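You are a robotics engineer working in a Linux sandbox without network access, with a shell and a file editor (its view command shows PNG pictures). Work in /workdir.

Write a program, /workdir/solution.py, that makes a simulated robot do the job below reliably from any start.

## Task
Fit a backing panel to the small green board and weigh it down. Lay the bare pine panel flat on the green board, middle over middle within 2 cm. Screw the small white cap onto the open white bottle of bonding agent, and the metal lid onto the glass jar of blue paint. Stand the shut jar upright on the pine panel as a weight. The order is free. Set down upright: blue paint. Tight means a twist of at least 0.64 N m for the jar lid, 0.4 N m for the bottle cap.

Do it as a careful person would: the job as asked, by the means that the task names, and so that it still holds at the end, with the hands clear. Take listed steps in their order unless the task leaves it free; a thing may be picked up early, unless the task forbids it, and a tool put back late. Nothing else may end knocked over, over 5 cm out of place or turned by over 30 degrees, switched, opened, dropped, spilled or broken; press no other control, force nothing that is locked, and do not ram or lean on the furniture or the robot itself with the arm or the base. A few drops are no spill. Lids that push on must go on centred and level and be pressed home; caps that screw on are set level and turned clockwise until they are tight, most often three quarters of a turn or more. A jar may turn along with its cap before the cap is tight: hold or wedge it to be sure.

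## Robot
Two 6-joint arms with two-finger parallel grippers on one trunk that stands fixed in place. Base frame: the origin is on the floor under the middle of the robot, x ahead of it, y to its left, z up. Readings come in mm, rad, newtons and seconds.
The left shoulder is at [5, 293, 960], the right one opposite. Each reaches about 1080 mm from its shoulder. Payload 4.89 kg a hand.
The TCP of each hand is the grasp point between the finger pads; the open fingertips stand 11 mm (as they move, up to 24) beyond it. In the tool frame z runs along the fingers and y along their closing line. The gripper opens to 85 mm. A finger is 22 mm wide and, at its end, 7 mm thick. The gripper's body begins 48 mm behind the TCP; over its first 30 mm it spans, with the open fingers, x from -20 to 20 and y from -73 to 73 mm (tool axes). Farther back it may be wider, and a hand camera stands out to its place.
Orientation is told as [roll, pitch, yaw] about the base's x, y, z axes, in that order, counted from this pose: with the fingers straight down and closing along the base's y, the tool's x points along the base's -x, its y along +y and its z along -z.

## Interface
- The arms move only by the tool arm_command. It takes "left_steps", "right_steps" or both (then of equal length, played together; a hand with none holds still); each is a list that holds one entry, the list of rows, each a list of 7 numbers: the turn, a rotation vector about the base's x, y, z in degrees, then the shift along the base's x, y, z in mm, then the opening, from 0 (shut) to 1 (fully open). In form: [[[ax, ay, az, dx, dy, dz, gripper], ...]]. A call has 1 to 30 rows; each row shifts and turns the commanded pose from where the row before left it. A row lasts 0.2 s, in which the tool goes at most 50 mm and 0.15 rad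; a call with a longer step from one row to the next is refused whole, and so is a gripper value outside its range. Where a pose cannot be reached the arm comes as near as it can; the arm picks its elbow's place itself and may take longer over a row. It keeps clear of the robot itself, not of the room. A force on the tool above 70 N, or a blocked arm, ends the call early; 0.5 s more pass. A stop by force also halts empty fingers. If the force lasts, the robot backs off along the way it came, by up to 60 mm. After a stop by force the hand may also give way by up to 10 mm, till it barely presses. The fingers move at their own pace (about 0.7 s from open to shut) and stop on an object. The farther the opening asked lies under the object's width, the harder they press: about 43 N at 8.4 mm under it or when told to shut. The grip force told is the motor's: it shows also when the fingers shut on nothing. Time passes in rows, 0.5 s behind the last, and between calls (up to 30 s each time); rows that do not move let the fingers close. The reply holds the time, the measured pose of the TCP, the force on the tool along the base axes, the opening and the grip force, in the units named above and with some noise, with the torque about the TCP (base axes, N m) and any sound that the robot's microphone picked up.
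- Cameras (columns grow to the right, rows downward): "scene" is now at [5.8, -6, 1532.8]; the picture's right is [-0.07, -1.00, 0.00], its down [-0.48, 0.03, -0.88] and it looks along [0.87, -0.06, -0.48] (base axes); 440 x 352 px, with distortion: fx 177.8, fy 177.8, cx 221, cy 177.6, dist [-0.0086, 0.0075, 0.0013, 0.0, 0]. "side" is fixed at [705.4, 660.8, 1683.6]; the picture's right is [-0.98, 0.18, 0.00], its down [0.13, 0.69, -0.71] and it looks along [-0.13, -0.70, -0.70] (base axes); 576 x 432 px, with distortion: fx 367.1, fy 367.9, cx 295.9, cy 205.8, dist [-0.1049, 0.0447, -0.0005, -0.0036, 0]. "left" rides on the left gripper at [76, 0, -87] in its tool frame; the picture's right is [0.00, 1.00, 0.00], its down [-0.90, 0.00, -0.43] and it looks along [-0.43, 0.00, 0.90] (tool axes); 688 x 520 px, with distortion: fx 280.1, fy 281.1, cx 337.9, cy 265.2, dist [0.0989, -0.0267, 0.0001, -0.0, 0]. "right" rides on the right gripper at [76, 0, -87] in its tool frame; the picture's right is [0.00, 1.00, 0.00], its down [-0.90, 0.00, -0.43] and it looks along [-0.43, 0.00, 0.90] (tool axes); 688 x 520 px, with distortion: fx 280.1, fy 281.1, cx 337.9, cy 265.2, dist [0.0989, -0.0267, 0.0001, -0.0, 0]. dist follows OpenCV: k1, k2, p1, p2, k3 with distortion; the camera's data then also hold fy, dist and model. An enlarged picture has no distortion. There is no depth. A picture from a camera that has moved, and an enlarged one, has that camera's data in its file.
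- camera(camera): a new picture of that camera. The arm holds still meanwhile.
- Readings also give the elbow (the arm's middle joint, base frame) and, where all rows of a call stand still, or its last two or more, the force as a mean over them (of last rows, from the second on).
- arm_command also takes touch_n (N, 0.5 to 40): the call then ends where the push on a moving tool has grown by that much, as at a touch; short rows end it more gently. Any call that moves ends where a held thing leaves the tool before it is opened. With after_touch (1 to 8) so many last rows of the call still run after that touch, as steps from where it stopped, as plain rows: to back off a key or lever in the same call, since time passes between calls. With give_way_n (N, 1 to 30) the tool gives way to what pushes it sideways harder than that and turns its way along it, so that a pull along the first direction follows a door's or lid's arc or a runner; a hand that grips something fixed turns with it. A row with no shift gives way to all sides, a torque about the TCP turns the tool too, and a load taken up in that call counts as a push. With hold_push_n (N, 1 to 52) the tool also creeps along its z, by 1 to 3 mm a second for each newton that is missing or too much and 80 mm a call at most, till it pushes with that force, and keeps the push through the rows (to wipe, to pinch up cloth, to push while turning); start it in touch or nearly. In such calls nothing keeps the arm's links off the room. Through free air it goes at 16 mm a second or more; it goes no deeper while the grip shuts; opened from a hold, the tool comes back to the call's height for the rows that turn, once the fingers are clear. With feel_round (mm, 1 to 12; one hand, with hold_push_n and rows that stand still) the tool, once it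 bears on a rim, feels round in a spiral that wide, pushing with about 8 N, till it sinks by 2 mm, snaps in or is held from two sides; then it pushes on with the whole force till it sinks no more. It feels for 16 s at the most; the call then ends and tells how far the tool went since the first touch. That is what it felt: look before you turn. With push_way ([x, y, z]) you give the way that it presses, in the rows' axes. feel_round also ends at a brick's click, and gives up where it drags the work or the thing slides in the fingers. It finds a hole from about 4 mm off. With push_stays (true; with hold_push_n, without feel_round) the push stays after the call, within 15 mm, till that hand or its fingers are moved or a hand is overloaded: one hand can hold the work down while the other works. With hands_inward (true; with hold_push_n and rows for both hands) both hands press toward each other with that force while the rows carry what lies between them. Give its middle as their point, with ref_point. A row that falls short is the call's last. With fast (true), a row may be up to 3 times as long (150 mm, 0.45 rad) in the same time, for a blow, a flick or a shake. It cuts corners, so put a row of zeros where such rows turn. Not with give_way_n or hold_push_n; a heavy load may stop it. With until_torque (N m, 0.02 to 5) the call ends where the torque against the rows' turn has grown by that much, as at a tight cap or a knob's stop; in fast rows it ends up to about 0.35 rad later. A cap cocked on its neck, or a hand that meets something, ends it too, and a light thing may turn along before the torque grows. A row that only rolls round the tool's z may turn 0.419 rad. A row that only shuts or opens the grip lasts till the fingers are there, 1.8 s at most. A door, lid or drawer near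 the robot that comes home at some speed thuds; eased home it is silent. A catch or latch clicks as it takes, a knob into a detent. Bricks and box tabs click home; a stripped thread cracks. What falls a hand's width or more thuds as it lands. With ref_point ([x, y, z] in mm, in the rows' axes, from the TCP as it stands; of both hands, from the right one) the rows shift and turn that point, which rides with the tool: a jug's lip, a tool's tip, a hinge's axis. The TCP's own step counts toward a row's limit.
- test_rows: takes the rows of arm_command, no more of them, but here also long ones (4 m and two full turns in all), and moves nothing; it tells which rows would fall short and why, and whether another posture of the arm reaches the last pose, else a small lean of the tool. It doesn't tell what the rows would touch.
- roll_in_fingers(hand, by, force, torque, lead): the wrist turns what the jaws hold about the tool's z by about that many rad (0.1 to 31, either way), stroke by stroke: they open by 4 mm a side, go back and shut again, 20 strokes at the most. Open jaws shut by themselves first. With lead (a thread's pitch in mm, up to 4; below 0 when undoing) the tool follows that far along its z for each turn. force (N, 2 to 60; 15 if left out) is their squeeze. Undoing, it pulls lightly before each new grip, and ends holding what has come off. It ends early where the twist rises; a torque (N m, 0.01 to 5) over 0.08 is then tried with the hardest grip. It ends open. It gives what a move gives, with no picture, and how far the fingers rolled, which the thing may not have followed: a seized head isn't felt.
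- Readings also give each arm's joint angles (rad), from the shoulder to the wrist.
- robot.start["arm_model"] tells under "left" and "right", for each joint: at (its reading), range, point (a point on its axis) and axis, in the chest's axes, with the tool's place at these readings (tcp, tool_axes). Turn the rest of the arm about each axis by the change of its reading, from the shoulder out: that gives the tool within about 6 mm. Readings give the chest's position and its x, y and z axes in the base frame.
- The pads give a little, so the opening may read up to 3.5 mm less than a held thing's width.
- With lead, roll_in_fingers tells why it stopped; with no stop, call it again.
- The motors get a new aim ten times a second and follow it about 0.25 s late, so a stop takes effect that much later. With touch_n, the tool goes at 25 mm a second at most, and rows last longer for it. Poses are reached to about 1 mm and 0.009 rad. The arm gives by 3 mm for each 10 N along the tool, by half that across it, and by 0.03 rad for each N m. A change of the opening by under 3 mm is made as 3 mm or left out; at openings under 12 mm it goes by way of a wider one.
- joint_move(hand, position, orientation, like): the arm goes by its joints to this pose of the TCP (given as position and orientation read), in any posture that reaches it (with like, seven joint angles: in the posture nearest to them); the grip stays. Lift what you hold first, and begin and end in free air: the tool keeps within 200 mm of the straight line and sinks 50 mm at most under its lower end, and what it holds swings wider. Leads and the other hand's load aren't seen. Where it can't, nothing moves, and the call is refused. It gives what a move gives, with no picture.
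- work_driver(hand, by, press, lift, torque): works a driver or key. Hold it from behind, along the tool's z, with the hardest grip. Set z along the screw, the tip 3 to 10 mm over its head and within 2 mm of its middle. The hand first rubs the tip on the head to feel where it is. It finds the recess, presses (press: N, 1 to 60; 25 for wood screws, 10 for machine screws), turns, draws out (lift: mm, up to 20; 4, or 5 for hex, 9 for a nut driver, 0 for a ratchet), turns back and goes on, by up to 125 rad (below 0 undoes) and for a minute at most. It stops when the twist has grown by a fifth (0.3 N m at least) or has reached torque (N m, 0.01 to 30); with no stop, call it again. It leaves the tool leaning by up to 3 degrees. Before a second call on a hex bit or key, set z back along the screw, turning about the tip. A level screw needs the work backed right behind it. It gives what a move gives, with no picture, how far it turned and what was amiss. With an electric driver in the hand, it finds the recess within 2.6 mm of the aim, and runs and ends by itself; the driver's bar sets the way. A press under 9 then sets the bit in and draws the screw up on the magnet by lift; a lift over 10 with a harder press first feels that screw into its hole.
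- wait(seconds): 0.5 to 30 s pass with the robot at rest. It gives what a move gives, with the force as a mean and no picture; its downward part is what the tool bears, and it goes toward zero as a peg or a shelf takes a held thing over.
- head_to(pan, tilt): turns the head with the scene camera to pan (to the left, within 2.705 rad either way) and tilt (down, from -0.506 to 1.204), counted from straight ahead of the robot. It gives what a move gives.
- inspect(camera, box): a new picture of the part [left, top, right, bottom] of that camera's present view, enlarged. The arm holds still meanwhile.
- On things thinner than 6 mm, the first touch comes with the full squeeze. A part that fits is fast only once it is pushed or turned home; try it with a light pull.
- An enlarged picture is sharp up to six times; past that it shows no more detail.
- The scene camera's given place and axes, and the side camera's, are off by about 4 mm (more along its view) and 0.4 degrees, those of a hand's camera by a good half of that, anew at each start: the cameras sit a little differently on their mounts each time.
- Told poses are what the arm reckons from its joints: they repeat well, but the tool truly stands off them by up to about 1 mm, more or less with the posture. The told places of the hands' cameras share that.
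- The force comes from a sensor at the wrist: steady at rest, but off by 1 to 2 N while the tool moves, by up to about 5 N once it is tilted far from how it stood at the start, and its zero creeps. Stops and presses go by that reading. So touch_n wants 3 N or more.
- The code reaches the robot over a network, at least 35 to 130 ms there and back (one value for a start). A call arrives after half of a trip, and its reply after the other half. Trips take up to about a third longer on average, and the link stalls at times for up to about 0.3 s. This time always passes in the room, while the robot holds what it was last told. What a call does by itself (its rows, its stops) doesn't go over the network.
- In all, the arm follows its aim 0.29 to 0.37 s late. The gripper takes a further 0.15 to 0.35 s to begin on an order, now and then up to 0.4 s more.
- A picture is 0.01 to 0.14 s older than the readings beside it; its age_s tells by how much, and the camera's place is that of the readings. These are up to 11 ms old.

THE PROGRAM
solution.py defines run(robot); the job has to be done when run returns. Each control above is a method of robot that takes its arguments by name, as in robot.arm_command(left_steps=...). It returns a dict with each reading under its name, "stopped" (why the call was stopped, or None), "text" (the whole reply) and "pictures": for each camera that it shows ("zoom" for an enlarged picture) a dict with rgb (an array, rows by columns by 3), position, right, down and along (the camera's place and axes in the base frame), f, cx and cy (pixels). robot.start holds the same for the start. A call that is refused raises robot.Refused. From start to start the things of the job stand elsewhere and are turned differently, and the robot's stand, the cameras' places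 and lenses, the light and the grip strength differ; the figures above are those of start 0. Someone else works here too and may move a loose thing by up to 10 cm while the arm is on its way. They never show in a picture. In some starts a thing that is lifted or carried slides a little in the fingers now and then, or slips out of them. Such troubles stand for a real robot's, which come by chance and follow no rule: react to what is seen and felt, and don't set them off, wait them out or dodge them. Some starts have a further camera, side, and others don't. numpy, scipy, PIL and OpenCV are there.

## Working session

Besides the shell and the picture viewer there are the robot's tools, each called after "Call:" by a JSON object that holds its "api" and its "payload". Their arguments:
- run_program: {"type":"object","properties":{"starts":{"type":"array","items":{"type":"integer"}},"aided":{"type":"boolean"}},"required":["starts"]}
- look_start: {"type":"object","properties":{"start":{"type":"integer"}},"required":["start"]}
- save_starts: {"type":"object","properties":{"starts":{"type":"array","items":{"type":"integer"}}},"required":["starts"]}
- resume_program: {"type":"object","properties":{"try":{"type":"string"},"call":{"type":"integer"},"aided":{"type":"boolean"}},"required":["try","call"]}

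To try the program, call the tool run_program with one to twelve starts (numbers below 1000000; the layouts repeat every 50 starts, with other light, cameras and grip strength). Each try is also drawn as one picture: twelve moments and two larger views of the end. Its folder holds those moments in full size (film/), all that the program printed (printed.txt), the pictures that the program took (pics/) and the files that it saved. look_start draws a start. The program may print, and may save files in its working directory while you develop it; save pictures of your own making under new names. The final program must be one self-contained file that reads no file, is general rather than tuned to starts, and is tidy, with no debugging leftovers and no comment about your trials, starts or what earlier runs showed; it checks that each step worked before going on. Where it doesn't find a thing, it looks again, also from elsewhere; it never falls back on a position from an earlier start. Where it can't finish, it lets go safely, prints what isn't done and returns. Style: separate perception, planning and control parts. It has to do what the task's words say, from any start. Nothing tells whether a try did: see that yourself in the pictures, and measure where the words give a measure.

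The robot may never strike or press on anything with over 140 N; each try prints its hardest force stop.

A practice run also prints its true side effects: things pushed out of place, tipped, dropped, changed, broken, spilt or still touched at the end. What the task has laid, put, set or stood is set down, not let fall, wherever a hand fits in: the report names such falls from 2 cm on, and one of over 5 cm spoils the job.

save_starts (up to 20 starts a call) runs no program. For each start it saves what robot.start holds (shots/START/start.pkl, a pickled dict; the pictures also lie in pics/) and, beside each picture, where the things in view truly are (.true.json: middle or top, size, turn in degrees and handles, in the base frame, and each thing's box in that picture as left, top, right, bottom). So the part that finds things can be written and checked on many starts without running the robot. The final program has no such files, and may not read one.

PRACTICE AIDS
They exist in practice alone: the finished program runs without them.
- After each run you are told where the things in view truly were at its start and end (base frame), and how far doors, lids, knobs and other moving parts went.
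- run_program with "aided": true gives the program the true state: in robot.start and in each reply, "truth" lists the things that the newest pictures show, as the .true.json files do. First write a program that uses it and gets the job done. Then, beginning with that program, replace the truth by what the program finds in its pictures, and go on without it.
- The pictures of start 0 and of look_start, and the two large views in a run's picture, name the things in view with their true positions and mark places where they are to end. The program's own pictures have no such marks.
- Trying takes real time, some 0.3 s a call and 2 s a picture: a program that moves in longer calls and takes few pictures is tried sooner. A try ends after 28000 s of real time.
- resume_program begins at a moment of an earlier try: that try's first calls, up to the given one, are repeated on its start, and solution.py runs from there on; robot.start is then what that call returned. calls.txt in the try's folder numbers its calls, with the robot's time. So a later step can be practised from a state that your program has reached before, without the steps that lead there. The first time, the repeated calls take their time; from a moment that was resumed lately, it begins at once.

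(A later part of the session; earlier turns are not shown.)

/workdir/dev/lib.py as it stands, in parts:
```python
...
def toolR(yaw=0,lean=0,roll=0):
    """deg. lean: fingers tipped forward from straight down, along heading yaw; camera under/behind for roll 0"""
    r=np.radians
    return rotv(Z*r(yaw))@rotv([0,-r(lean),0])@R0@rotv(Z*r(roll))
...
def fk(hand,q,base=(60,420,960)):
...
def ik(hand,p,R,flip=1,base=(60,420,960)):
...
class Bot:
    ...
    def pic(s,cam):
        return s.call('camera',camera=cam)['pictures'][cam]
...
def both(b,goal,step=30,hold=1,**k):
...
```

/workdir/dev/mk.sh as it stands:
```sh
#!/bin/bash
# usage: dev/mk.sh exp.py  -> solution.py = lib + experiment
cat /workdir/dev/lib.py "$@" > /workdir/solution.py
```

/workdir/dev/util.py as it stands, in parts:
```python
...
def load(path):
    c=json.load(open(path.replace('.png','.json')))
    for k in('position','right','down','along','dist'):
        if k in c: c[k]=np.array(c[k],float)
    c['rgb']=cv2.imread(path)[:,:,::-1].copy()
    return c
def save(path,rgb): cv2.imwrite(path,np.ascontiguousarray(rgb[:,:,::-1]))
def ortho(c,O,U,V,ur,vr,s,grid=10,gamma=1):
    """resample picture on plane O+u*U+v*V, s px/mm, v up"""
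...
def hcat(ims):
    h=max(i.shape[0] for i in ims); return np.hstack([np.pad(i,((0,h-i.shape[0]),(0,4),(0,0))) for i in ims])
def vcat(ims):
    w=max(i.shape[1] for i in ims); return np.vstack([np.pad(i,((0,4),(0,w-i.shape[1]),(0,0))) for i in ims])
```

```bash
cd /workdir; sed "s/('[a-z ]*', //g; s/stopped in row//; s/\.0\([],]\)/\1/g; s/, /,/g" runs/006_start3/printed.txt | head -62 | cut -c1-330
```

```text
at l t 9.9 [771.1,57.8,996] [0,-40,-34.7] F [-1.3,-1.2,-0.2] M [0.12,-0.18,0.18] op 75.1 gf 0.0   [771,57,976],-138,0)
shut l t 12.0 [770.9,57.8,996.4] [0.1,-40.1,-34.7] F [-1.9,-1.1,-0.2] M [0.11,-0.19,0.19] op 55.2 gf 36.4   [771,57,977],-138,0)
up l t 13.8 [771.1,56.8,1020.9] [0.1,-40,-35.2] F [-0.9,-1.4,-3.6] M [0.09,-0.19,0.16] op 55.2 gf 36.6   [772,56,1001],-138,0)
over l t 16.5 [612.4,110,1020.5] [-0.3,-39.8,-35] F [-0.6,-1.5,-2.9] M [0.17,-0.09,0.15] op 55.2 gf 35.9   [613,110,1001],-138,0)
down l t 19.8 [611.4,109.5,996.2] [0.1,-40.2,-34.7] F [-0.9,-1.3,-3] M [0.12,-0.14,0.19] op 55.2 gf 35.9  6 (left hand): the force on the tool changed by as much as was asked; the commanded pose now li  [612,109,977],-138,0)
open l t 21.3 [611.4,109.4,996.3] [0.1,-40.2,-34.7] F [-1,-1.2,-0.4] M [0.1,-0.16,0.18] op 74.8 gf 0.0   [612,109,976],-138,0)
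away l t 24.6 [575,135.9,1129.9] [-0.3,-39.7,-34.9] F [-1.1,-1.7,-0.9] M [0.14,-0.22,0.19] op 74.8 gf 0.0   [612,109,976],-138,0)
hold at r t 34.8 [611.9,109.5,958.6] [-0.8,-78.3,15.5] F [-3.4,0,-0.4] M [0.07,-0.26,-0.11] op 85.2 gf 0.1   [612,109,976],-138,0)
hold shut r t 37.0 [612.4,109.4,959.3] [-0.3,-78.3,15] F [-2.9,0.8,4.4] M [-0.07,-0.24,-0.13] op 56.4 gf 36.1   [613,109,977],-138,0)
cap l t 44.3 [650,0.1,936.1] [-0.1,-0.2,-59.9] F [0.5,0,0.7] M [0.01,0.05,-0.01] op 30.0 gf 37.1   [650,0,918],180,0)
above l t 53.4 [613.1,108.2,1073.8] [0,0.1,89.9] F [0.5,-0.1,0.3] M [0.01,0.05,0] op 30.0 gf 37.1   [613,108,1056],-30,0) [613,109,977],-138,0)
touch l t 56.2 [613.4,108.8,1062.7] [0,0,89.9] F [0,0.2,0.4] M [0.08,0.02,0.01] op 30.0 gf 36.7  10 (left hand): the force on the tool changed by as much as was asked; the commanded pose now l  [613,109,1045],-30,0) [613,109,977],-138,0)
feel l t 73.5 [610.8,107.6,1062.7] [-0.4,-0.1,88.5] F [4.6,2.7,7.5] M [0.02,-0.17,0.03] op 30.0 gf 36.7  ['the left tool went since the first touch: [-2.1,-1.5,0.2]'] [611,107,1045],-32,0) [611,108,977],-138,0)
0 l t 75.4 [610.7,107.4,1062] [-0.1,-0.5,29.8] F [5.3,2.4,6.9] M [0.07,-0.04,0.03] op 30.0 gf 36.6   [611,107,1044],-90,1) [611,108,977],-138,1)
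1 l t 77.4 [610.5,107.6,1061.7] [0.5,-0.3,-30.3] F [5.1,2.2,7] M [0.11,-0.06,0.03] op 30.0 gf 36.3   [611,107,1043],-150,1) [611,108,977],-138,1)
2 l t 79.3 [610.6,107.6,1060.7] [0.6,0.3,-90.3] F [4.4,2,9] M [0.12,-0.1,0.04] op 30.0 gf 36.9   [611,107,1043],150,1) [611,108,977],-138,1)
3 l t 81.5 [610.9,107.7,1060.1] [0.2,0.7,-150.3] F [4.6,2.9,7.4] M [0.16,-0.06,0.04] op 30.0 gf 36.5   [611,108,1042],90,1) [611,108,977],-138,1)
4 l t 83.2 [610.9,107.2,1059.6] [-0.5,0.6,167.3] F [3.9,4.1,7.3] M [0.11,-0.08,0.04] op 30.0 gf 36.9   [611,107,1042],47,1) [611,108,977],-138,1)
regrip l t 93.4 [610.4,107.4,1059.2] [-0.3,0.1,106.9] F [5,1.7,2.3] M [0.04,-0.14,-0.03] op 30.0 gf 36.6   [610,108,1042],47,1) [611,108,977],-138,1)
0 l t 95.3 [610.6,108,1058.3] [0.1,-0.4,46.8] F [3.1,2.1,7.8] M [0.3,-0.03,0.03] op 30.0 gf 36.2   [611,108,1041],-13,1) [612,109,977],-138,1)
1 l t 97.3 [610.2,108.4,1057.5] [0.7,-0.6,-13.2] F [4.2,2.5,5.4] M [0.49,-0.14,0.05] op 30.0 gf 36.9   [611,108,1040],-73,1) [612,108,977],-138,1)
2 l t 98.9 [611.1,107.9,1057.2] [0.8,0.1,-50.3] F [-0.2,0.4,0.9] M [0.04,0.11,-0.51] op 29.5 gf 36.5  6 (left hand): the torque grew by the amount asked; the commanded pose is now the measured one  [612,107,1040],-106,1) [612,107,977],-138,0)
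wait l t 100.0 [611,108,1057.2] [0.8,0,-49.7] F [-0.3,1.1,1.1] M [0.01,0.12,-0.48] op 29.5 gf 37.0   [612,107,1040],-106,1) [612,107,977],-138,0)
more l t 101.5 [610.8,108.2,1057.2] [0.8,-0.2,-51.6] F [-0.3,0,-0.1] M [-0.01,0.18,0.23] op 29.5 gf 36.4   [612,107,1040],-108,1) [612,107,977],-139,0)
more l t 103.1 [611,108.2,1057.1] [0.7,0,-53.8] F [0,0.5,-0.1] M [-0.06,0.06,0.52] op 29.5 gf 36.6   [612,107,1040],-110,0) [612,107,977],-140,0)
more l t 104.6 [610.9,108.1,1057.1] [0.7,-0.2,-57] F [-0.2,0.5,-0.2] M [0,0.02,0.59] op 29.5 gf 37.1   [612,107,1040],-113,0) [612,107,977],-140,0)
more l t 106.2 [610.9,108.2,1057.1] [1,-0.2,-59.9] F [-0.2,0,0.1] M [-0.04,0.11,0.62] op 29.5 gf 36.3   [612,107,1040],-114,1) [612,107,977],-140,0)
off l t 109.4 [610.7,107.8,1117.6] [1,0.2,-61.1] F [0.5,-0.1,-0.5] M [0.01,0.05,-0.02] op 85.2 gf 0.0   [612,107,1040],-112,0) [612,107,977],-139,0)
at l t 127.7 [908.4,39.3,1000.3] [-0.3,-45.1,-33.1] F [-1.6,-1.5,-0.2] M [0.13,-0.2,0.23] op 85.2 gf 0.0   [909,39,961],-34,0)
shut l t 129.7 [908.1,39.3,1001.5] [0.3,-45.2,-33.4] F [-1.9,-2.3,2.4] M [0.25,-0.25,0.22] op 78.5 gf 34.5   [909,39,962],-34,0)
up l t 130.9 [910,39,1023.4] [-0.6,-45,-32.7] F [-0.4,-1.1,-1] M [0.11,-0.3,0.25] op 67.6 gf 26.9  4 (left hand): the held thing left the tool; the commanded pose is now the measured one  [915,36,962],-34,0)
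over l t 135.9 [611.6,70.5,1024.6] [0,-44.8,-33] F [-0.7,-1.8,-1.2] M [0.2,-0.1,0.2] op 67.6 gf 37.0   [617,68,963],-34,0)
down l t 138.7 [612.3,70.7,1017.3] [0.5,-46.2,-33.3] F [-0.4,-1.7,0.2] M [0.21,-0.26,0.23] op 67.6 gf 36.9  3 (left hand): the force on the tool changed by as much as was asked; the commanded pose now li  [617,67,962],-34,0)
open l t 141.1 [611.7,69.6,1017.6] [0.1,-44.9,-33] F [-1,-1.5,-0.4] M [0.12,-0.16,0.19] op 85.2 gf 0.0   [616,67,961],-34,0)
away l t 144.2 [570.4,97.1,1130] [0.1,-45,-33] F [-1,-1.5,-0.8] M [0.11,-0.19,0.18] op 85.2 gf 0.0   [616,67,961],-34,0)
hold at r t 153.4 [613.8,65.5,952.3] [1.6,-78.2,8.5] F [-3.5,0.3,0] M [0.08,-0.2,-0.09] op 84.8 gf 0.0   [616,67,961],-34,0)
hold shut r t 155.6 [613.7,65.8,952.4] [1.8,-78.3,8.3] F [-2.9,0.5,0.9] M [0.01,-0.07,-0.13] op 78.8 gf 36.4   [616,66,962],-35,0)
cap l t 161.7 [630.3,200.2,928.3] [-0.2,0,-59.8] F [0,-0.1,0.8] M [0.01,-0.04,-0.01] op 74.0 gf 35.9   [630,200,918],180,0)
above l t 170.6 [615.8,65.8,1036.1] [0.2,-0.2,89.9] F [0.1,0,0] M [0,-0.01,0.01] op 74.0 gf 36.9   [616,66,1025],-30,1) [616,66,962],-35,0)
touch l t 173.8 [616.3,65.9,1022.5] [0,-0.1,89.9] F [0.7,0,1.4] M [0.08,-0.07,-0.01] op 74.0 gf 36.7  12 (left hand): the force on the tool changed by as much as was asked; the commanded pose now l  [616,66,1012],-30,0) [616,66,962],-35,0)
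feel l t 191.1 [615.6,66.9,1023] [-0.2,0,89.5] F [4.5,-6.8,6.7] M [-0.1,0.04,0.04] op 74.0 gf 37.1  ['the left tool went since the first touch: [-0.9,1,0.2]'] [615,67,1012],-31,0) [615,67,962],-35,0)
0 l t 193.1 [615.1,67.1,1022.3] [-0.3,-0.4,29.5] F [3,-4.9,5.9] M [0.01,0.02,0.07] op 74.0 gf 36.6   [615,67,1011],-91,0) [615,67,962],-35,0)
1 l t 195.2 [615.3,67.1,1021.5] [0,-0.7,-30.5] F [3.2,-4.9,8.2] M [-0.04,0.1,0.08] op 74.0 gf 37.0   [615,67,1011],-151,0) [615,67,962],-35,0)
2 l t 197.4 [615.3,67,1020.9] [0.1,-0.6,-90.5] F [3.5,-5.7,7.8] M [-0.13,-0.04,0.07] op 74.0 gf 37.0   [615,67,1010],149,0) [615,67,962],-35,0)
3 l t 199.4 [615.2,67.3,1020.4] [0.4,-0.4,-150.5] F [3.6,-5.5,5.6] M [0.07,-0.13,0.07] op 74.0 gf 36.7   [615,67,1009],89,0) [615,67,962],-35,0)
4 l t 200.7 [614.8,67.2,1019.7] [0.3,-0.2,-168.8] F [0.2,-0.1,-0.8] M [0.04,-0.1,-0.64] op 73.2 gf 36.8  4 (left hand): the torque grew by the amount asked; the commanded pose is now the measured one  [615,67,1009],67,0) [615,67,962],-34,0)
wait l t 201.8 [614.7,67.1,1019.8] [0.3,-0.2,-167.3] F [0.6,0.9,0] M [-0.12,0.03,-1.07] op 73.2 gf 34.8   [615,67,1009],68,0) [615,67,962],-34,0)
more l t 203.5 [614.9,66.9,1019.9] [0.2,-0.3,-169.5] F [-1.1,-0.4,0.1] M [-0.06,0.09,0.14] op 73.2 gf 35.1   [615,67,1009],65,0) [615,67,962],-36,0)
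more l t 205.1 [614.8,67.2,1019.9] [0.4,-0.3,-171] F [-0.6,-3.2,-0.1] M [-0.05,0.04,0.88] op 73.2 gf 34.5   [615,67,1009],64,0) [615,67,962],-37,0)
more l t 206.6 [614.7,66.9,1019.9] [0.4,-0.3,-173.9] F [-0.1,-1.8,-0.1] M [-0.13,-0.01,1.21] op 73.2 gf 34.7   [615,67,1009],61,0) [615,67,962],-38,0)
more l t 208.1 [614.6,66.8,1019.9] [0.4,-0.3,-176.9] F [-0.7,-2.1,0.2] M [-0.04,0.04,1.15] op 73.2 gf 34.4   [615,67,1009],58,0) [615,66,962],-38,0)
off l t 210.8 [615.1,67.3,1080.1] [0.4,-0.2,-178.9] F [0.3,0.1,-0.5] M [-0.03,0.02,-0.02] op 85.2 gf 0.1   [615,67,1009],60,0) [615,67,962],-36,0)
end r t 214.5 [534.6,52.5,952.3] [1.1,-78.3,8.3] F [-2.2,0.1,-0.3] M [0.11,-0.2,-0.01] op 85.2 gf 0.0   [615,67,961],-35,0) [615,67,1009],60,0)
```

```bash
cd /workdir; cat > dev/e6.py <<'E'
def run(robot):
    import json
    b=Bot(robot); log=[]
    views=[([600,340,1230],0,18),([620,135,1230],0,16),([720,230,1150],-80,0)]
    for p,yaw,lean in views:
        both(b,{'left':(np.array(p,float),toolR(yaw,lean)),'right':(np.array(p,float)*[1,-1,1],toolR(-yaw,lean))},step=45,hold=2)
        for h in('left','right'):
            c=b.pic(h); log.append(dict(hand=h,pic=c,pos=b.last[h+'_position'],ori=b.last[h+'_orientation'],op=b.last[h+'_opening']))
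    pickle.dump(dict(log=log,truth=b.truth),open('survey.pkl','wb'))
E
dev/mk.sh dev/e6.py; python3 - <<'E'
import sys; sys.path.insert(0,'dev')
from lib import *
for p,yaw,lean in [([600,340,1230],0,18),([620,135,1230],0,16),([720,230,1150],-80,0)]:
    q=ik('left',p,toolR(yaw,lean)); print(q.round(2),fk('left',q)[0].round().tolist())
E
```

```text
[-0.12 -0.08  1.53  1.77  1.53 -0.11] [[60.0, 420.0, 960.0], [28.0, 416.0, 1384.0], [415.0, 462.0, 1429.0], [431.0, 329.0, 1429.0], [525.0, 340.0, 1460.0], [600.0, 340.0, 1230.0]]
[0.29 0.16 1.26 1.69 1.65 0.28] [[60.0, 420.0, 960.0], [127.0, 400.0, 1379.0], [499.0, 291.0, 1436.0], [461.0, 162.0, 1436.0], [553.0, 135.0, 1463.0], [620.0, 135.0, 1230.0]]
[ 0.08  0.45  1.    1.44  1.57 -1.31] [[60.0, 420.0, 960.0], [244.0, 405.0, 1343.0], [632.0, 372.0, 1392.0], [620.0, 238.0, 1392.0], [720.0, 230.0, 1392.0], [720.0, 230.0, 1150.0]]
```

Call:
{"api": "run_program", "payload": {"starts": [0,51,52,54,55,57,61,62,63,64,67,68], "aided": true}}

```text
start 0: the program ran to its end; ended at 9 s after 9 calls; force stops 0; side effects: none; picture: runs/007_start0/film.png
truly, at the start (base frame, mm): pine sample board middle [670.0, -250.0, 994.0], turned 180.0 degrees; green sample board middle [666.0, 279.0, 919.0], turned -21.0 degrees; spare bonding agent bottle middle [761.0, -49.0, 976.0], turned -41.0 degrees; blue paint jar middle [862.0, 124.0, 961.0], turned 179.0 degrees
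truly, at the end (base frame, mm): pine sample board middle [670.0, -250.0, 994.0], turned 180.0 degrees; green sample board middle [666.0, 279.0, 919.0], turned -21.0 degrees; spare bonding agent bottle middle [761.0, -49.0, 976.0], turned -41.0 degrees; blue paint jar middle [862.0, 124.0, 961.0], turned 179.0 degrees; wax polish tin middle [670.0, -250.0, 945.0], turned 180.0 degrees; grey mixing cup middle [858.0, 270.0, 948.0], turned 180.0 degrees; jar lid middle [630.0, 150.0, 917.0], turned 180.0 degrees; sponge middle [658.0, 420.0, 926.0]; bottle cap middle [650.0, -50.0, 918.0], turned 180.0 degrees; desk fan vanes middle [858.0, -564.0, 1175.0], turned to 0.0 degrees (shut 0.0, open 180.0); cleaner spray bottle trigger middle [1038.0, 410.0, 1090.0], turned to -0.0 degrees (shut 0.0, open 20.0); cleaner spray bottle middle [1038.0, 380.0, 1022.0], turned -90.0 degrees; top right counter drawer middle [786.0, 290.0, 779.0], slid to 0.0 (shut 0.0, open 475.0); desk fan speed dial middle [858.0, -535.0, 957.0], turned to 0.0 degrees (shut 0.0, open 120.0); funnel middle [1048.0, 230.0, 972.0], turned 180.0 degrees; desk fan middle [858.0, -605.0, 1109.0], turned 180.0 degrees
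truly, parts that move: desk fan vanes turns from 0 (shut) to 180 (open) degrees: 0 at the start, 0 to 0 on the way, 0 at the end; desk fan speed dial turns from 0 (shut) to 120 (open) degrees: 0 at the start, 0 to 0 on the way, 0 at the end; cleaner spray bottle trigger turns from 0 (shut) to 20 (open) degrees: -0 at the start, -0 to -0 on the way, -0 at the end; top right counter drawer slides from 0 (shut) to 475 (open) mm: 0 at the start, 0 to 0 on the way, 0 at the end

start 51: the program ran to its end; ended at 9 s after 9 calls; force stops 0; side effects: none; picture: runs/007_start51/film.png
truly, at the start (base frame, mm): pine sample board middle [670.0, -200.0, 994.0], turned 180.0 degrees; green sample board middle [685.0, 314.0, 919.0], turned 175.0 degrees; spare bonding agent bottle middle [813.0, -233.0, 976.0], turned -32.0 degrees; blue paint jar middle [799.0, 75.0, 961.0], turned -32.0 degrees
truly, at the end (base frame, mm): pine sample board middle [670.0, -200.0, 994.0], turned 180.0 degrees; green sample board middle [685.0, 314.0, 919.0], turned 175.0 degrees; spare bonding agent bottle middle [813.0, -233.0, 976.0], turned -32.0 degrees; blue paint jar middle [799.0, 75.0, 961.0], turned -32.0 degrees; wax polish tin middle [670.0, -200.0, 945.0], turned 180.0 degrees; jar lid middle [630.0, 200.0, 917.0], turned 180.0 degrees; grey mixing cup middle [858.0, 320.0, 948.0], turned 180.0 degrees; desk fan vanes middle [858.0, -514.0, 1175.0], turned to 0.0 degrees (shut 0.0, open 180.0); bottle cap middle [650.0, 0.0, 918.0], turned 180.0 degrees; sponge middle [658.0, 470.0, 926.0]; desk fan speed dial middle [858.0, -485.0, 957.0], turned to 0.0 degrees (shut 0.0, open 120.0); desk fan middle [858.0, -555.0, 1109.0], turned 180.0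 degrees; top right counter drawer middle [786.0, 340.0, 779.0], slid to 0.0 (shut 0.0, open 475.0); funnel middle [1048.0, 280.0, 972.0], turned 180.0 degrees; cleaner spray bottle middle [1038.0, 430.0, 1022.0], turned -90.0 degrees; desk fan cord middle [1017.0, -421.0, 935.0]
truly, parts that move: desk fan vanes turns from 0 (shut) to 180 (open) degrees: 0 at the start, 0 to 0 on the way, 0 at the end; desk fan speed dial turns from 0 (shut) to 120 (open) degrees: 0 at the start, 0 to 0 on the way, 0 at the end; top right counter drawer slides from 0 (shut) to 475 (open) mm: 0 at the start, 0 to 0 on the way, 0 at the end; cleaner spray bottle trigger turns from 0 (shut) to 20 (open) degrees: -0 at the start, -0 to -0 on the way, -0 at the end

start 52: the program ran to its end; ended at 8 s after 9 calls; force stops 0; side effects: none; picture: runs/007_start52/film.png
truly, at the start (base frame, mm): pine sample board middle [670.0, -200.0, 994.0], turned 180.0 degrees; green sample board middle [629.0, 314.0, 919.0], turned -172.0 degrees; spare bonding agent bottle middle [746.0, 146.0, 976.0], turned 164.0 degrees; blue paint jar middle [879.0, 48.0, 961.0], turned 77.0 degrees; jar lid middle [630.0, 200.0, 917.0], turned -180.0 degrees; sponge middle [658.0, 470.0, 926.0]
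truly, at the end (base frame, mm): pine sample board middle [670.0, -200.0, 994.0], turned 180.0 degrees; green sample board middle [629.0, 314.0, 919.0], turned -172.0 degrees; spare bonding agent bottle middle [746.0, 146.0, 976.0], turned 164.0 degrees; blue paint jar middle [879.0, 48.0, 961.0], turned 77.0 degrees; wax polish tin middle [670.0, -200.0, 945.0], turned 180.0 degrees; jar lid middle [630.0, 200.0, 917.0], turned -180.0 degrees; grey mixing cup middle [858.0, 320.0, 948.0], turned 180.0 degrees; desk fan vanes middle [858.0, -513.0, 1175.0], turned to 0.0 degrees (shut 0.0, open 180.0); bottle cap middle [650.0, 0.0, 918.0], turned -180.0 degrees; sponge middle [658.0, 470.0, 926.0]; desk fan speed dial middle [858.0, -485.0, 957.0], turned to 0.0 degrees (shut 0.0, open 120.0); desk fan middle [858.0, -555.0, 1109.0], turned 180.0 degrees; top right counter drawer middle [786.0, 340.0, 779.0], slid to 0.0 (shut 0.0, open 475.0); cleaner spray bottle trigger middle [1038.0, 461.0, 1090.0], turned to -0.0 degrees (shut 0.0, open 20.0); funnel middle [1048.0, 280.0, 972.0], turned -180.0 degrees; cleaner spray bottle middle [1038.0, 430.0, 1022.0], turned -90.0 degrees
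truly, parts that move: desk fan vanes turns from 0 (shut) to 180 (open) degrees: 0 at the start, 0 to 0 on the way, 0 at the end; desk fan speed dial turns from 0 (shut) to 120 (open) degrees: 0 at the start, 0 to 0 on the way, 0 at the end; top right counter drawer slides from 0 (shut) to 475 (open) mm: 0 at the start, 0 to 0 on the way, 0 at the end; cleaner spray bottle trigger turns from 0 (shut) to 20 (open) degrees: -0 at the start, -0 to -0 on the way, -0 at the end

start 54: the program ran to its end; ended at 8 s after 9 calls; force stops 0; side effects: none; picture: runs/007_start54/film.png
truly, at the start (base frame, mm): pine sample board middle [670.0, -200.0, 994.0], turned 180.0 degrees; green sample board middle [650.0, 350.0, 919.0], turned 180.0 degrees; spare bonding agent bottle middle [949.0, 37.0, 976.0], turned 105.0 degrees; blue paint jar middle [637.0, 95.0, 961.0], turned 119.0 degrees; wax polish tin middle [670.0, -200.0, 945.0], turned 180.0 degrees; bottle cap middle [650.0, 0.0, 918.0], turned 180.0 degrees; desk fan vanes middle [858.0, -514.0, 1175.0], turned to 0.0 degrees (shut 0.0, open 180.0)
truly, at the end (base frame, mm): pine sample board middle [670.0, -200.0, 994.0], turned 180.0 degrees; green sample board middle [650.0, 350.0, 919.0], turned 180.0 degrees; spare bonding agent bottle middle [949.0, 37.0, 976.0], turned 105.0 degrees; blue paint jar middle [637.0, 95.0, 961.0], turned 119.0 degrees; wax polish tin middle [670.0, -200.0, 945.0], turned 180.0 degrees; jar lid middle [630.0, 200.0, 917.0], turned 180.0 degrees; grey mixing cup middle [858.0, 320.0, 948.0], turned 180.0 degrees; desk fan vanes middle [858.0, -514.0, 1175.0], turned to 0.0 degrees (shut 0.0, open 180.0); bottle cap middle [650.0, 0.0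, 918.0], turned 180.0 degrees; sponge middle [658.0, 470.0, 926.0]; desk fan speed dial middle [858.0, -485.0, 957.0], turned to 0.0 degrees (shut 0.0, open 120.0); desk fan middle [858.0, -555.0, 1109.0], turned 180.0 degrees; top right counter drawer middle [786.0, 340.0, 779.0], slid to 0.0 (shut 0.0, open 475.0); cleaner spray bottle trigger middle [1038.0, 460.0, 1090.0], turned to -0.0 degrees (shut 0.0, open 20.0); funnel middle [1048.0, 280.0, 972.0], turned 180.0 degrees; cleaner spray bottle middle [1038.0, 430.0, 1022.0], turned -90.0 degrees
truly, parts that move: desk fan vanes turns from 0 (shut) to 180 (open) degrees: 0 at the start, 0 to 0 on the way, 0 at the end; desk fan speed dial turns from 0 (shut) to 120 (open) degrees: 0 at the start, 0 to 0 on the way, 0 at the end; top right counter drawer slides from 0 (shut) to 475 (open) mm: 0 at the start, 0 to 0 on the way, 0 at the end; cleaner spray bottle trigger turns from 0 (shut) to 20 (open) degrees: -0 at the start, -0 to -0 on the way, -0 at the end

start 55: the program ran to its end; ended at 9 s after 9 calls; force stops 0; side effects: none; picture: runs/007_start55/film.png
truly, at the start (base frame, mm): pine sample board middle [670.0, -250.0, 994.0], turned 180.0 degrees; green sample board middle [616.0, 299.0, 919.0], turned -6.0 degrees; spare bonding agent bottle middle [862.0, -312.0, 976.0], turned 177.0 degrees; blue paint jar middle [813.0, 129.0, 961.0], turned -51.0 degrees; wax polish tin middle [670.0, -250.0, 945.0], turned 180.0 degrees; bottle cap middle [650.0, -50.0, 918.0], turned 180.0 degrees; jar lid middle [630.0, 150.0, 917.0], turned 180.0 degrees
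truly, at the end (base frame, mm): pine sample board middle [670.0, -250.0, 994.0], turned 180.0 degrees; green sample board middle [616.0, 299.0, 919.0], turned -6.0 degrees; spare bonding agent bottle middle [862.0, -312.0, 976.0], turned 177.0 degrees; blue paint jar middle [813.0, 129.0, 961.0], turned -51.0 degrees; wax polish tin middle [670.0, -250.0, 945.0], turned 180.0 degrees; grey mixing cup middle [858.0, 270.0, 948.0], turned 180.0 degrees; jar lid middle [630.0, 150.0, 917.0], turned 180.0 degrees; sponge middle [658.0, 420.0, 926.0]; bottle cap middle [650.0, -50.0, 918.0], turned 180.0 degrees; desk fan vanes middle [858.0, -564.0, 1175.0], turned to 0.0 degrees (shut 0.0, open 180.0); cleaner spray bottle trigger middle [1038.0, 410.0, 1090.0], turned to -0.0 degrees (shut 0.0, open 20.0); cleaner spray bottle middle [1038.0, 380.0, 1022.0], turned -90.0 degrees; top right counter drawer middle [786.0, 290.0, 779.0], slid to 0.0 (shut 0.0, open 475.0); desk fan speed dial middle [858.0, -535.0, 957.0], turned to 0.0 degrees (shut 0.0, open 120.0); funnel middle [1048.0, 230.0, 972.0], turned 180.0 degrees; desk fan middle [858.0, -605.0, 1109.0], turned 180.0 degrees
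truly, parts that move: desk fan vanes turns from 0 (shut) to 180 (open) degrees: 0 at the start, 0 to 0 on the way, 0 at the end; desk fan speed dial turns from 0 (shut) to 120 (open) degrees: 0 at the start, 0 to 0 on the way, 0 at the end; cleaner spray bottle trigger turns from 0 (shut) to 20 (open) degrees: -0 at the start, -0 to -0 on the way, -0 at the end; top right counter drawer slides from 0 (shut) to 475 (open) mm: 0 at the start, 0 to 0 on the way, 0 at the end

start 57: the program ran to its end; ended at 8 s after 9 calls; force stops 0; side effects: none; picture: runs/007_start57/film.png
truly, at the start (base frame, mm): pine sample board middle [670.0, -300.0, 994.0], turned 180.0 degrees; green sample board middle [698.0, 242.0, 919.0], turned -8.0 degrees; spare bonding agent bottle middle [708.0, -12.0, 976.0], turned -120.0 degrees; blue paint jar middle [928.0, 5.0, 961.0], turned -30.0 degrees; jar lid middle [630.0, 100.0, 917.0], turned 180.0 degrees; bottle cap middle [650.0, -100.0, 918.0], turned 180.0 degrees; wax polish tin middle [670.0, -300.0, 945.0], turned 180.0 degrees; sponge middle [658.0, 370.0, 926.0]
truly, at the end (base frame, mm): pine sample board middle [670.0, -300.0, 994.0], turned 180.0 degrees; green sample board middle [698.0, 242.0, 919.0], turned -8.0 degrees; spare bonding agent bottle middle [708.0, -12.0, 976.0], turned -120.0 degrees; blue paint jar middle [928.0, 5.0, 961.0], turned -30.0 degrees; wax polish tin middle [670.0, -300.0, 945.0], turned 180.0 degrees; grey mixing cup middle [858.0, 220.0, 948.0], turned 180.0 degrees; sponge middle [658.0, 370.0, 926.0]; bottle cap middle [650.0, -100.0, 918.0], turned 180.0 degrees; jar lid middle [630.0, 100.0, 917.0], turned 180.0 degrees; cleaner spray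 bottle trigger middle [1038.0, 360.0, 1090.0], turned to -0.0 degrees (shut 0.0, open 20.0); cleaner spray bottle middle [1038.0, 330.0, 1022.0], turned -90.0 degrees; top right counter drawer middle [786.0, 240.0, 779.0], slid to 0.0 (shut 0.0, open 475.0); funnel middle [1048.0, 180.0, 972.0], turned 180.0 degrees; hand brush middle [1058.0, -81.0, 949.0], turned -88.0 degrees; desk fan vanes middle [858.0, -614.0, 1175.0], turned to 0.0 degrees (shut 0.0, open 180.0); desk fan speed dial middle [858.0, -585.0, 957.0], turned to 0.0 degrees (shut 0.0, open 120.0)
truly, parts that move: desk fan vanes turns from 0 (shut) to 180 (open) degrees: 0 at the start, 0 to 0 on the way, 0 at the end; desk fan speed dial turns from 0 (shut) to 120 (open) degrees: 0 at the start, 0 to 0 on the way, 0 at the end; cleaner spray bottle trigger turns from 0 (shut) to 20 (open) degrees: -0 at the start, -0 to -0 on the way, -0 at the end; top right counter drawer slides from 0 (shut) to 475 (open) mm: 0 at the start, 0 to 0 on the way, 0 at the end

start 61: the program ran to its end; ended at 9 s after 9 calls; force stops 0; side effects: none; picture: runs/007_start61/film.png
truly, at the start (base frame, mm): pine sample board middle [670.0, -200.0, 994.0], turned 180.0 degrees; green sample board middle [650.0, 350.0, 919.0], turned -180.0 degrees; spare bonding agent bottle middle [609.0, -99.0, 976.0], turned 60.0 degrees; blue paint jar middle [919.0, 110.0, 961.0], turned -64.0 degrees
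truly, at the end (base frame, mm): pine sample board middle [670.0, -200.0, 994.0], turned 180.0 degrees; green sample board middle [650.0, 350.0, 919.0], turned -180.0 degrees; spare bonding agent bottle middle [609.0, -99.0, 976.0], turned 60.0 degrees; blue paint jar middle [919.0, 110.0, 961.0], turned -64.0 degrees; wax polish tin middle [670.0, -200.0, 945.0], turned 180.0 degrees; jar lid middle [630.0, 200.0, 917.0], turned -180.0 degrees; grey mixing cup middle [858.0, 320.0, 948.0], turned 180.0 degrees; desk fan vanes middle [858.0, -513.0, 1175.0], turned to 0.0 degrees (shut 0.0, open 180.0); bottle cap middle [650.0, 0.0, 918.0], turned -180.0 degrees; sponge middle [658.0, 470.0, 926.0]; desk fan speed dial middle [858.0, -485.0, 957.0], turned to 0.0 degrees (shut 0.0, open 120.0); desk fan middle [858.0, -555.0, 1109.0], turned 180.0 degrees; top right counter drawer middle [786.0, 340.0, 779.0], slid to 0.0 (shut 0.0, open 475.0); cleaner spray bottle trigger middle [1038.0, 461.0, 1090.0], turned to -0.0 degrees (shut 0.0, open 20.0); funnel middle [1048.0, 280.0, 972.0], turned -180.0 degrees; cleaner spray bottle middle [1038.0, 430.0, 1022.0], turned -90.0 degrees
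truly, parts that move: desk fan vanes turns from 0 (shut) to 180 (open) degrees: 0 at the start, 0 to 0 on the way, 0 at the end; desk fan speed dial turns from 0 (shut) to 120 (open) degrees: 0 at the start, 0 to 0 on the way, 0 at the end; top right counter drawer slides from 0 (shut) to 475 (open) mm: 0 at the start, 0 to 0 on the way, 0 at the end; cleaner spray bottle trigger turns from 0 (shut) to 20 (open) degrees: -0 at the start, -0 to -0 on the way, -0 at the end

start 62: the program ran to its end; ended at 9 s after 9 calls; force stops 0; side effects: none; picture: runs/007_start62/film.png
truly, at the start (base frame, mm): pine sample board middle [670.0, -200.0, 994.0], turned 180.0 degrees; green sample board middle [692.0, 319.0, 919.0], turned -1.0 degrees; spare bonding agent bottle middle [635.0, 71.0, 976.0], turned 56.0 degrees; blue paint jar middle [874.0, -101.0, 961.0], turned 41.0 degrees; jar lid middle [630.0, 200.0, 917.0], turned 180.0 degrees; wax polish tin middle [670.0, -200.0, 945.0], turned 180.0 degrees; bottle cap middle [650.0, 0.0, 918.0], turned 180.0 degrees
truly, at the end (base frame, mm): pine sample board middle [670.0, -200.0, 994.0], turned 180.0 degrees; green sample board middle [692.0, 319.0, 919.0], turned -1.0 degrees; spare bonding agent bottle middle [635.0, 71.0, 976.0], turned 56.0 degrees; blue paint jar middle [874.0, -101.0, 961.0], turned 41.0 degrees; wax polish tin middle [670.0, -200.0, 945.0], turned 180.0 degrees; jar lid middle [630.0, 200.0, 917.0], turned 180.0 degrees; grey mixing cup middle [858.0, 320.0, 948.0], turned 180.0 degrees; desk fan vanes middle [858.0, -514.0, 1175.0], turned to 0.0 degrees (shut 0.0, open 180.0); bottle cap middle [650.0, 0.0, 918.0], turned 180.0 degrees; sponge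 middle [658.0, 470.0, 926.0]; desk fan speed dial middle [858.0, -485.0, 957.0], turned to 0.0 degrees (shut 0.0, open 120.0); desk fan middle [858.0, -555.0, 1109.0], turned 180.0 degrees; top right counter drawer middle [786.0, 340.0, 779.0], slid to 0.0 (shut 0.0, open 475.0); funnel middle [1048.0, 280.0, 972.0], turned 180.0 degrees; cleaner spray bottle middle [1038.0, 430.0, 1022.0], turned -90.0 degrees; desk fan cord middle [1017.0, -421.0, 935.0]
truly, parts that move: desk fan vanes turns from 0 (shut) to 180 (open) degrees: 0 at the start, 0 to 0 on the way, 0 at the end; desk fan speed dial turns from 0 (shut) to 120 (open) degrees: 0 at the start, 0 to 0 on the way, 0 at the end; top right counter drawer slides from 0 (shut) to 475 (open) mm: 0 at the start, 0 to 0 on the way, 0 at the end; cleaner spray bottle trigger turns from 0 (shut) to 20 (open) degrees: -0 at the start, -0 to -0 on the way, -0 at the end

start 63: the program ran to its end; ended at 9 s after 9 calls; force stops 0; side effects: none; picture: runs/007_start63/film.png
truly, at the start (base frame, mm): pine sample board middle [670.0, -300.0, 994.0], turned 180.0 degrees; green sample board middle [650.0, 250.0, 919.0], turned 180.0 degrees; spare bonding agent bottle middle [815.0, -391.0, 976.0], turned 81.0 degrees; blue paint jar middle [837.0, 18.0, 961.0], turned -41.0 degrees; wax polish tin middle [670.0, -300.0, 945.0], turned 180.0 degrees; bottle cap middle [650.0, -100.0, 918.0], turned 180.0 degrees; jar lid middle [630.0, 100.0, 917.0], turned 180.0 degrees
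truly, at the end (base frame, mm): pine sample board middle [670.0, -300.0, 994.0], turned 180.0 degrees; green sample board middle [650.0, 250.0, 919.0], turned 180.0 degrees; spare bonding agent bottle middle [815.0, -391.0, 976.0], turned 81.0 degrees; blue paint jar middle [837.0, 18.0, 961.0], turned -41.0 degrees; wax polish tin middle [670.0, -300.0, 945.0], turned 180.0 degrees; grey mixing cup middle [858.0, 220.0, 948.0], turned 180.0 degrees; sponge middle [658.0, 370.0, 926.0]; bottle cap middle [650.0, -100.0, 918.0], turned 180.0 degrees; jar lid middle [630.0, 100.0, 917.0], turned 180.0 degrees; cleaner spray bottle trigger middle [1038.0, 360.0, 1090.0], turned to -0.0 degrees (shut 0.0, open 20.0); cleaner spray bottle middle [1038.0, 330.0, 1022.0], turned -90.0 degrees; top right counter drawer middle [786.0, 240.0, 779.0], slid to 0.0 (shut 0.0, open 475.0); funnel middle [1048.0, 180.0, 972.0], turned 180.0 degrees; hand brush middle [1058.0, -81.0, 949.0], turned -88.0 degrees; desk fan vanes middle [858.0, -614.0, 1175.0], turned to 0.0 degrees (shut 0.0, open 180.0); desk fan speed dial middle [858.0, -585.0, 957.0], turned to 0.0 degrees (shut 0.0, open 120.0)
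truly, parts that move: desk fan vanes turns from 0 (shut) to 180 (open) degrees: 0 at the start, 0 to 0 on the way, 0 at the end; desk fan speed dial turns from 0 (shut) to 120 (open) degrees: 0 at the start, 0 to 0 on the way, 0 at the end; cleaner spray bottle trigger turns from 0 (shut) to 20 (open) degrees: -0 at the start, -0 to -0 on the way, -0 at the end; top right counter drawer slides from 0 (shut) to 475 (open) mm: 0 at the start, 0 to 0 on the way, 0 at the end

start 64: the program ran to its end; ended at 9 s after 9 calls; force stops 0; side effects: none; picture: runs/007_start64/film.png
truly, at the start (base frame, mm): pine sample board middle [670.0, -200.0, 994.0], turned 180.0 degrees; green sample board middle [650.0, 350.0, 919.0], turned 180.0 degrees; spare bonding agent bottle middle [730.0, 85.0, 976.0], turned -106.0 degrees; blue paint jar middle [789.0, 193.0, 961.0], turned 33.0 degrees; jar lid middle [630.0, 200.0, 917.0], turned 180.0 degrees; sponge middle [658.0, 470.0, 926.0]; bottle cap middle [650.0, 0.0, 918.0], turned 180.0 degrees
truly, at the end (base frame, mm): pine sample board middle [670.0, -200.0, 994.0], turned 180.0 degrees; green sample board middle [650.0, 350.0, 919.0], turned 180.0 degrees; spare bonding agent bottle middle [730.0, 85.0, 976.0], turned -106.0 degrees; blue paint jar middle [789.0, 193.0, 961.0], turned 33.0 degrees; wax polish tin middle [670.0, -200.0, 945.0], turned 180.0 degrees; jar lid middle [630.0, 200.0, 917.0], turned 180.0 degrees; grey mixing cup middle [858.0, 320.0, 948.0], turned 180.0 degrees; desk fan vanes middle [858.0, -514.0, 1175.0], turned to 0.0 degrees (shut 0.0, open 180.0); bottle cap middle [650.0, 0.0, 918.0], turned 180.0 degrees; sponge middle [658.0, 470.0, 926.0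]; desk fan speed dial middle [858.0, -485.0, 957.0], turned to 0.0 degrees (shut 0.0, open 120.0); desk fan middle [858.0, -555.0, 1109.0], turned 180.0 degrees; top right counter drawer middle [786.0, 340.0, 779.0], slid to 0.0 (shut 0.0, open 475.0); cleaner spray bottle trigger middle [1038.0, 460.0, 1090.0], turned to -0.0 degrees (shut 0.0, open 20.0); funnel middle [1048.0, 280.0, 972.0], turned 180.0 degrees; cleaner spray bottle middle [1038.0, 430.0, 1022.0], turned -90.0 degrees
truly, parts that move: desk fan vanes turns from 0 (shut) to 180 (open) degrees: 0 at the start, 0 to 0 on the way, 0 at the end; desk fan speed dial turns from 0 (shut) to 120 (open) degrees: 0 at the start, 0 to 0 on the way, 0 at the end; top right counter drawer slides from 0 (shut) to 475 (open) mm: 0 at the start, 0 to 0 on the way, 0 at the end; cleaner spray bottle trigger turns from 0 (shut) to 20 (open) degrees: -0 at the start, -0 to -0 on the way, -0 at the end

start 67: the program ran to its end; ended at 9 s after 9 calls; force stops 0; side effects: none; picture: runs/007_start67/film.png
truly, at the start (base frame, mm): pine sample board middle [670.0, -250.0, 994.0], turned 180.0 degrees; green sample board middle [650.0, 300.0, 919.0], turned -180.0 degrees; spare bonding agent bottle middle [640.0, -148.0, 976.0], turned 79.0 degrees; blue paint jar middle [840.0, -125.0, 961.0], turned 3.0 degrees; wax polish tin middle [670.0, -250.0, 945.0], turned 180.0 degrees; jar lid middle [630.0, 150.0, 917.0], turned -180.0 degrees
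truly, at the end (base frame, mm): pine sample board middle [670.0, -250.0, 994.0], turned 180.0 degrees; green sample board middle [650.0, 300.0, 919.0], turned -180.0 degrees; spare bonding agent bottle middle [640.0, -148.0, 976.0], turned 79.0 degrees; blue paint jar middle [840.0, -125.0, 961.0], turned 3.0 degrees; wax polish tin middle [670.0, -250.0, 945.0], turned 180.0 degrees; grey mixing cup middle [858.0, 270.0, 948.0], turned 180.0 degrees; jar lid middle [630.0, 150.0, 917.0], turned -180.0 degrees; sponge middle [658.0, 420.0, 926.0]; bottle cap middle [650.0, -50.0, 918.0], turned -180.0 degrees; desk fan vanes middle [858.0, -563.0, 1175.0], turned to 0.0 degrees (shut 0.0, open 180.0); cleaner spray bottle middle [1038.0, 380.0, 1022.0], turned -90.0 degrees; top right counter drawer middle [786.0, 290.0, 779.0], slid to 0.0 (shut 0.0, open 475.0); desk fan speed dial middle [858.0, -535.0, 957.0], turned to 0.0 degrees (shut 0.0, open 120.0); funnel middle [1048.0, 230.0, 972.0], turned -180.0 degrees; desk fan middle [858.0, -605.0, 1109.0], turned 180.0 degrees; hand brush middle [1058.0, -30.0, 949.0], turned -88.0 degrees
truly, parts that move: desk fan vanes turns from 0 (shut) to 180 (open) degrees: 0 at the start, 0 to 0 on the way, 0 at the end; desk fan speed dial turns from 0 (shut) to 120 (open) degrees: 0 at the start, 0 to 0 on the way, 0 at the end; cleaner spray bottle trigger turns from 0 (shut) to 20 (open) degrees: -0 at the start, -0 to -0 on the way, -0 at the end; top right counter drawer slides from 0 (shut) to 475 (open) mm: 0 at the start, 0 to 0 on the way, 0 at the end

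start 68: the program ran to its end; ended at 10 s after 9 calls; force stops 0; side effects: none; picture: runs/007_start68/film.png
truly, at the start (base frame, mm): pine sample board middle [670.0, -300.0, 994.0], turned 180.0 degrees; green sample board middle [650.0, 250.0, 919.0], turned 180.0 degrees; spare bonding agent bottle middle [935.0, -42.0, 976.0], turned 0.0 degrees; blue paint jar middle [804.0, -189.0, 961.0], turned 99.0 degrees; wax polish tin middle [670.0, -300.0, 945.0], turned 180.0 degrees; bottle cap middle [650.0, -100.0, 918.0], turned 180.0 degrees; jar lid middle [630.0, 100.0, 917.0], turned 180.0 degrees
truly, at the end (base frame, mm): pine sample board middle [670.0, -300.0, 994.0], turned 180.0 degrees; green sample board middle [650.0, 250.0, 919.0], turned 180.0 degrees; spare bonding agent bottle middle [935.0, -42.0, 976.0], turned 0.0 degrees; blue paint jar middle [804.0, -189.0, 961.0], turned 99.0 degrees; wax polish tin middle [670.0, -300.0, 945.0], turned 180.0 degrees; grey mixing cup middle [858.0, 220.0, 948.0], turned 180.0 degrees; sponge middle [658.0, 370.0, 926.0]; bottle cap middle [650.0, -100.0, 918.0], turned 180.0 degrees; jar lid middle [630.0, 100.0, 917.0], turned 180.0 degrees; cleaner spray bottle middle [1038.0, 330.0, 1022.0], turned -90.0 degrees; top right counter drawer middle [786.0, 240.0, 779.0], slid to 0.0 (shut 0.0, open 475.0); funnel middle [1048.0, 180.0, 972.0], turned 180.0 degrees; hand brush middle [1058.0, -81.0, 949.0], turned -88.0 degrees; desk fan vanes middle [858.0, -614.0, 1175.0], turned to 0.0 degrees (shut 0.0, open 180.0); desk fan speed dial middle [858.0, -585.0, 957.0], turned to 0.0 degrees (shut 0.0, open 120.0)
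truly, parts that move: desk fan vanes turns from 0 (shut) to 180 (open) degrees: 0 at the start, 0 to 0 on the way, 0 at the end; desk fan speed dial turns from 0 (shut) to 120 (open) degrees: 0 at the start, 0 to 0 on the way, 0 at the end; cleaner spray bottle trigger turns from 0 (shut) to 20 (open) degrees: -0 at the start, -0 to -0 on the way, -0 at the end; top right counter drawer slides from 0 (shut) to 475 (open) mm: 0 at the start, 0 to 0 on the way, 0 at the end
```

```bash
cd /workdir
python3 - <<'E'
import sys; sys.path.insert(0,'dev')
from util import *
D=pickle.load(open('runs/007_start64/survey.pkl','rb'))
ims=[]
for L in D['log']:
    im=ortho(L['pic'],[0,0,910],[0,-1,0],[1,0,0],(-650,650),(500,1150),.6,grid=0); ims.append(im)
save('view/a.png',vcat([hcat(ims[0:2]),hcat(ims[2:4]),hcat(ims[4:6])]))
E
```

```text
(no output)
```

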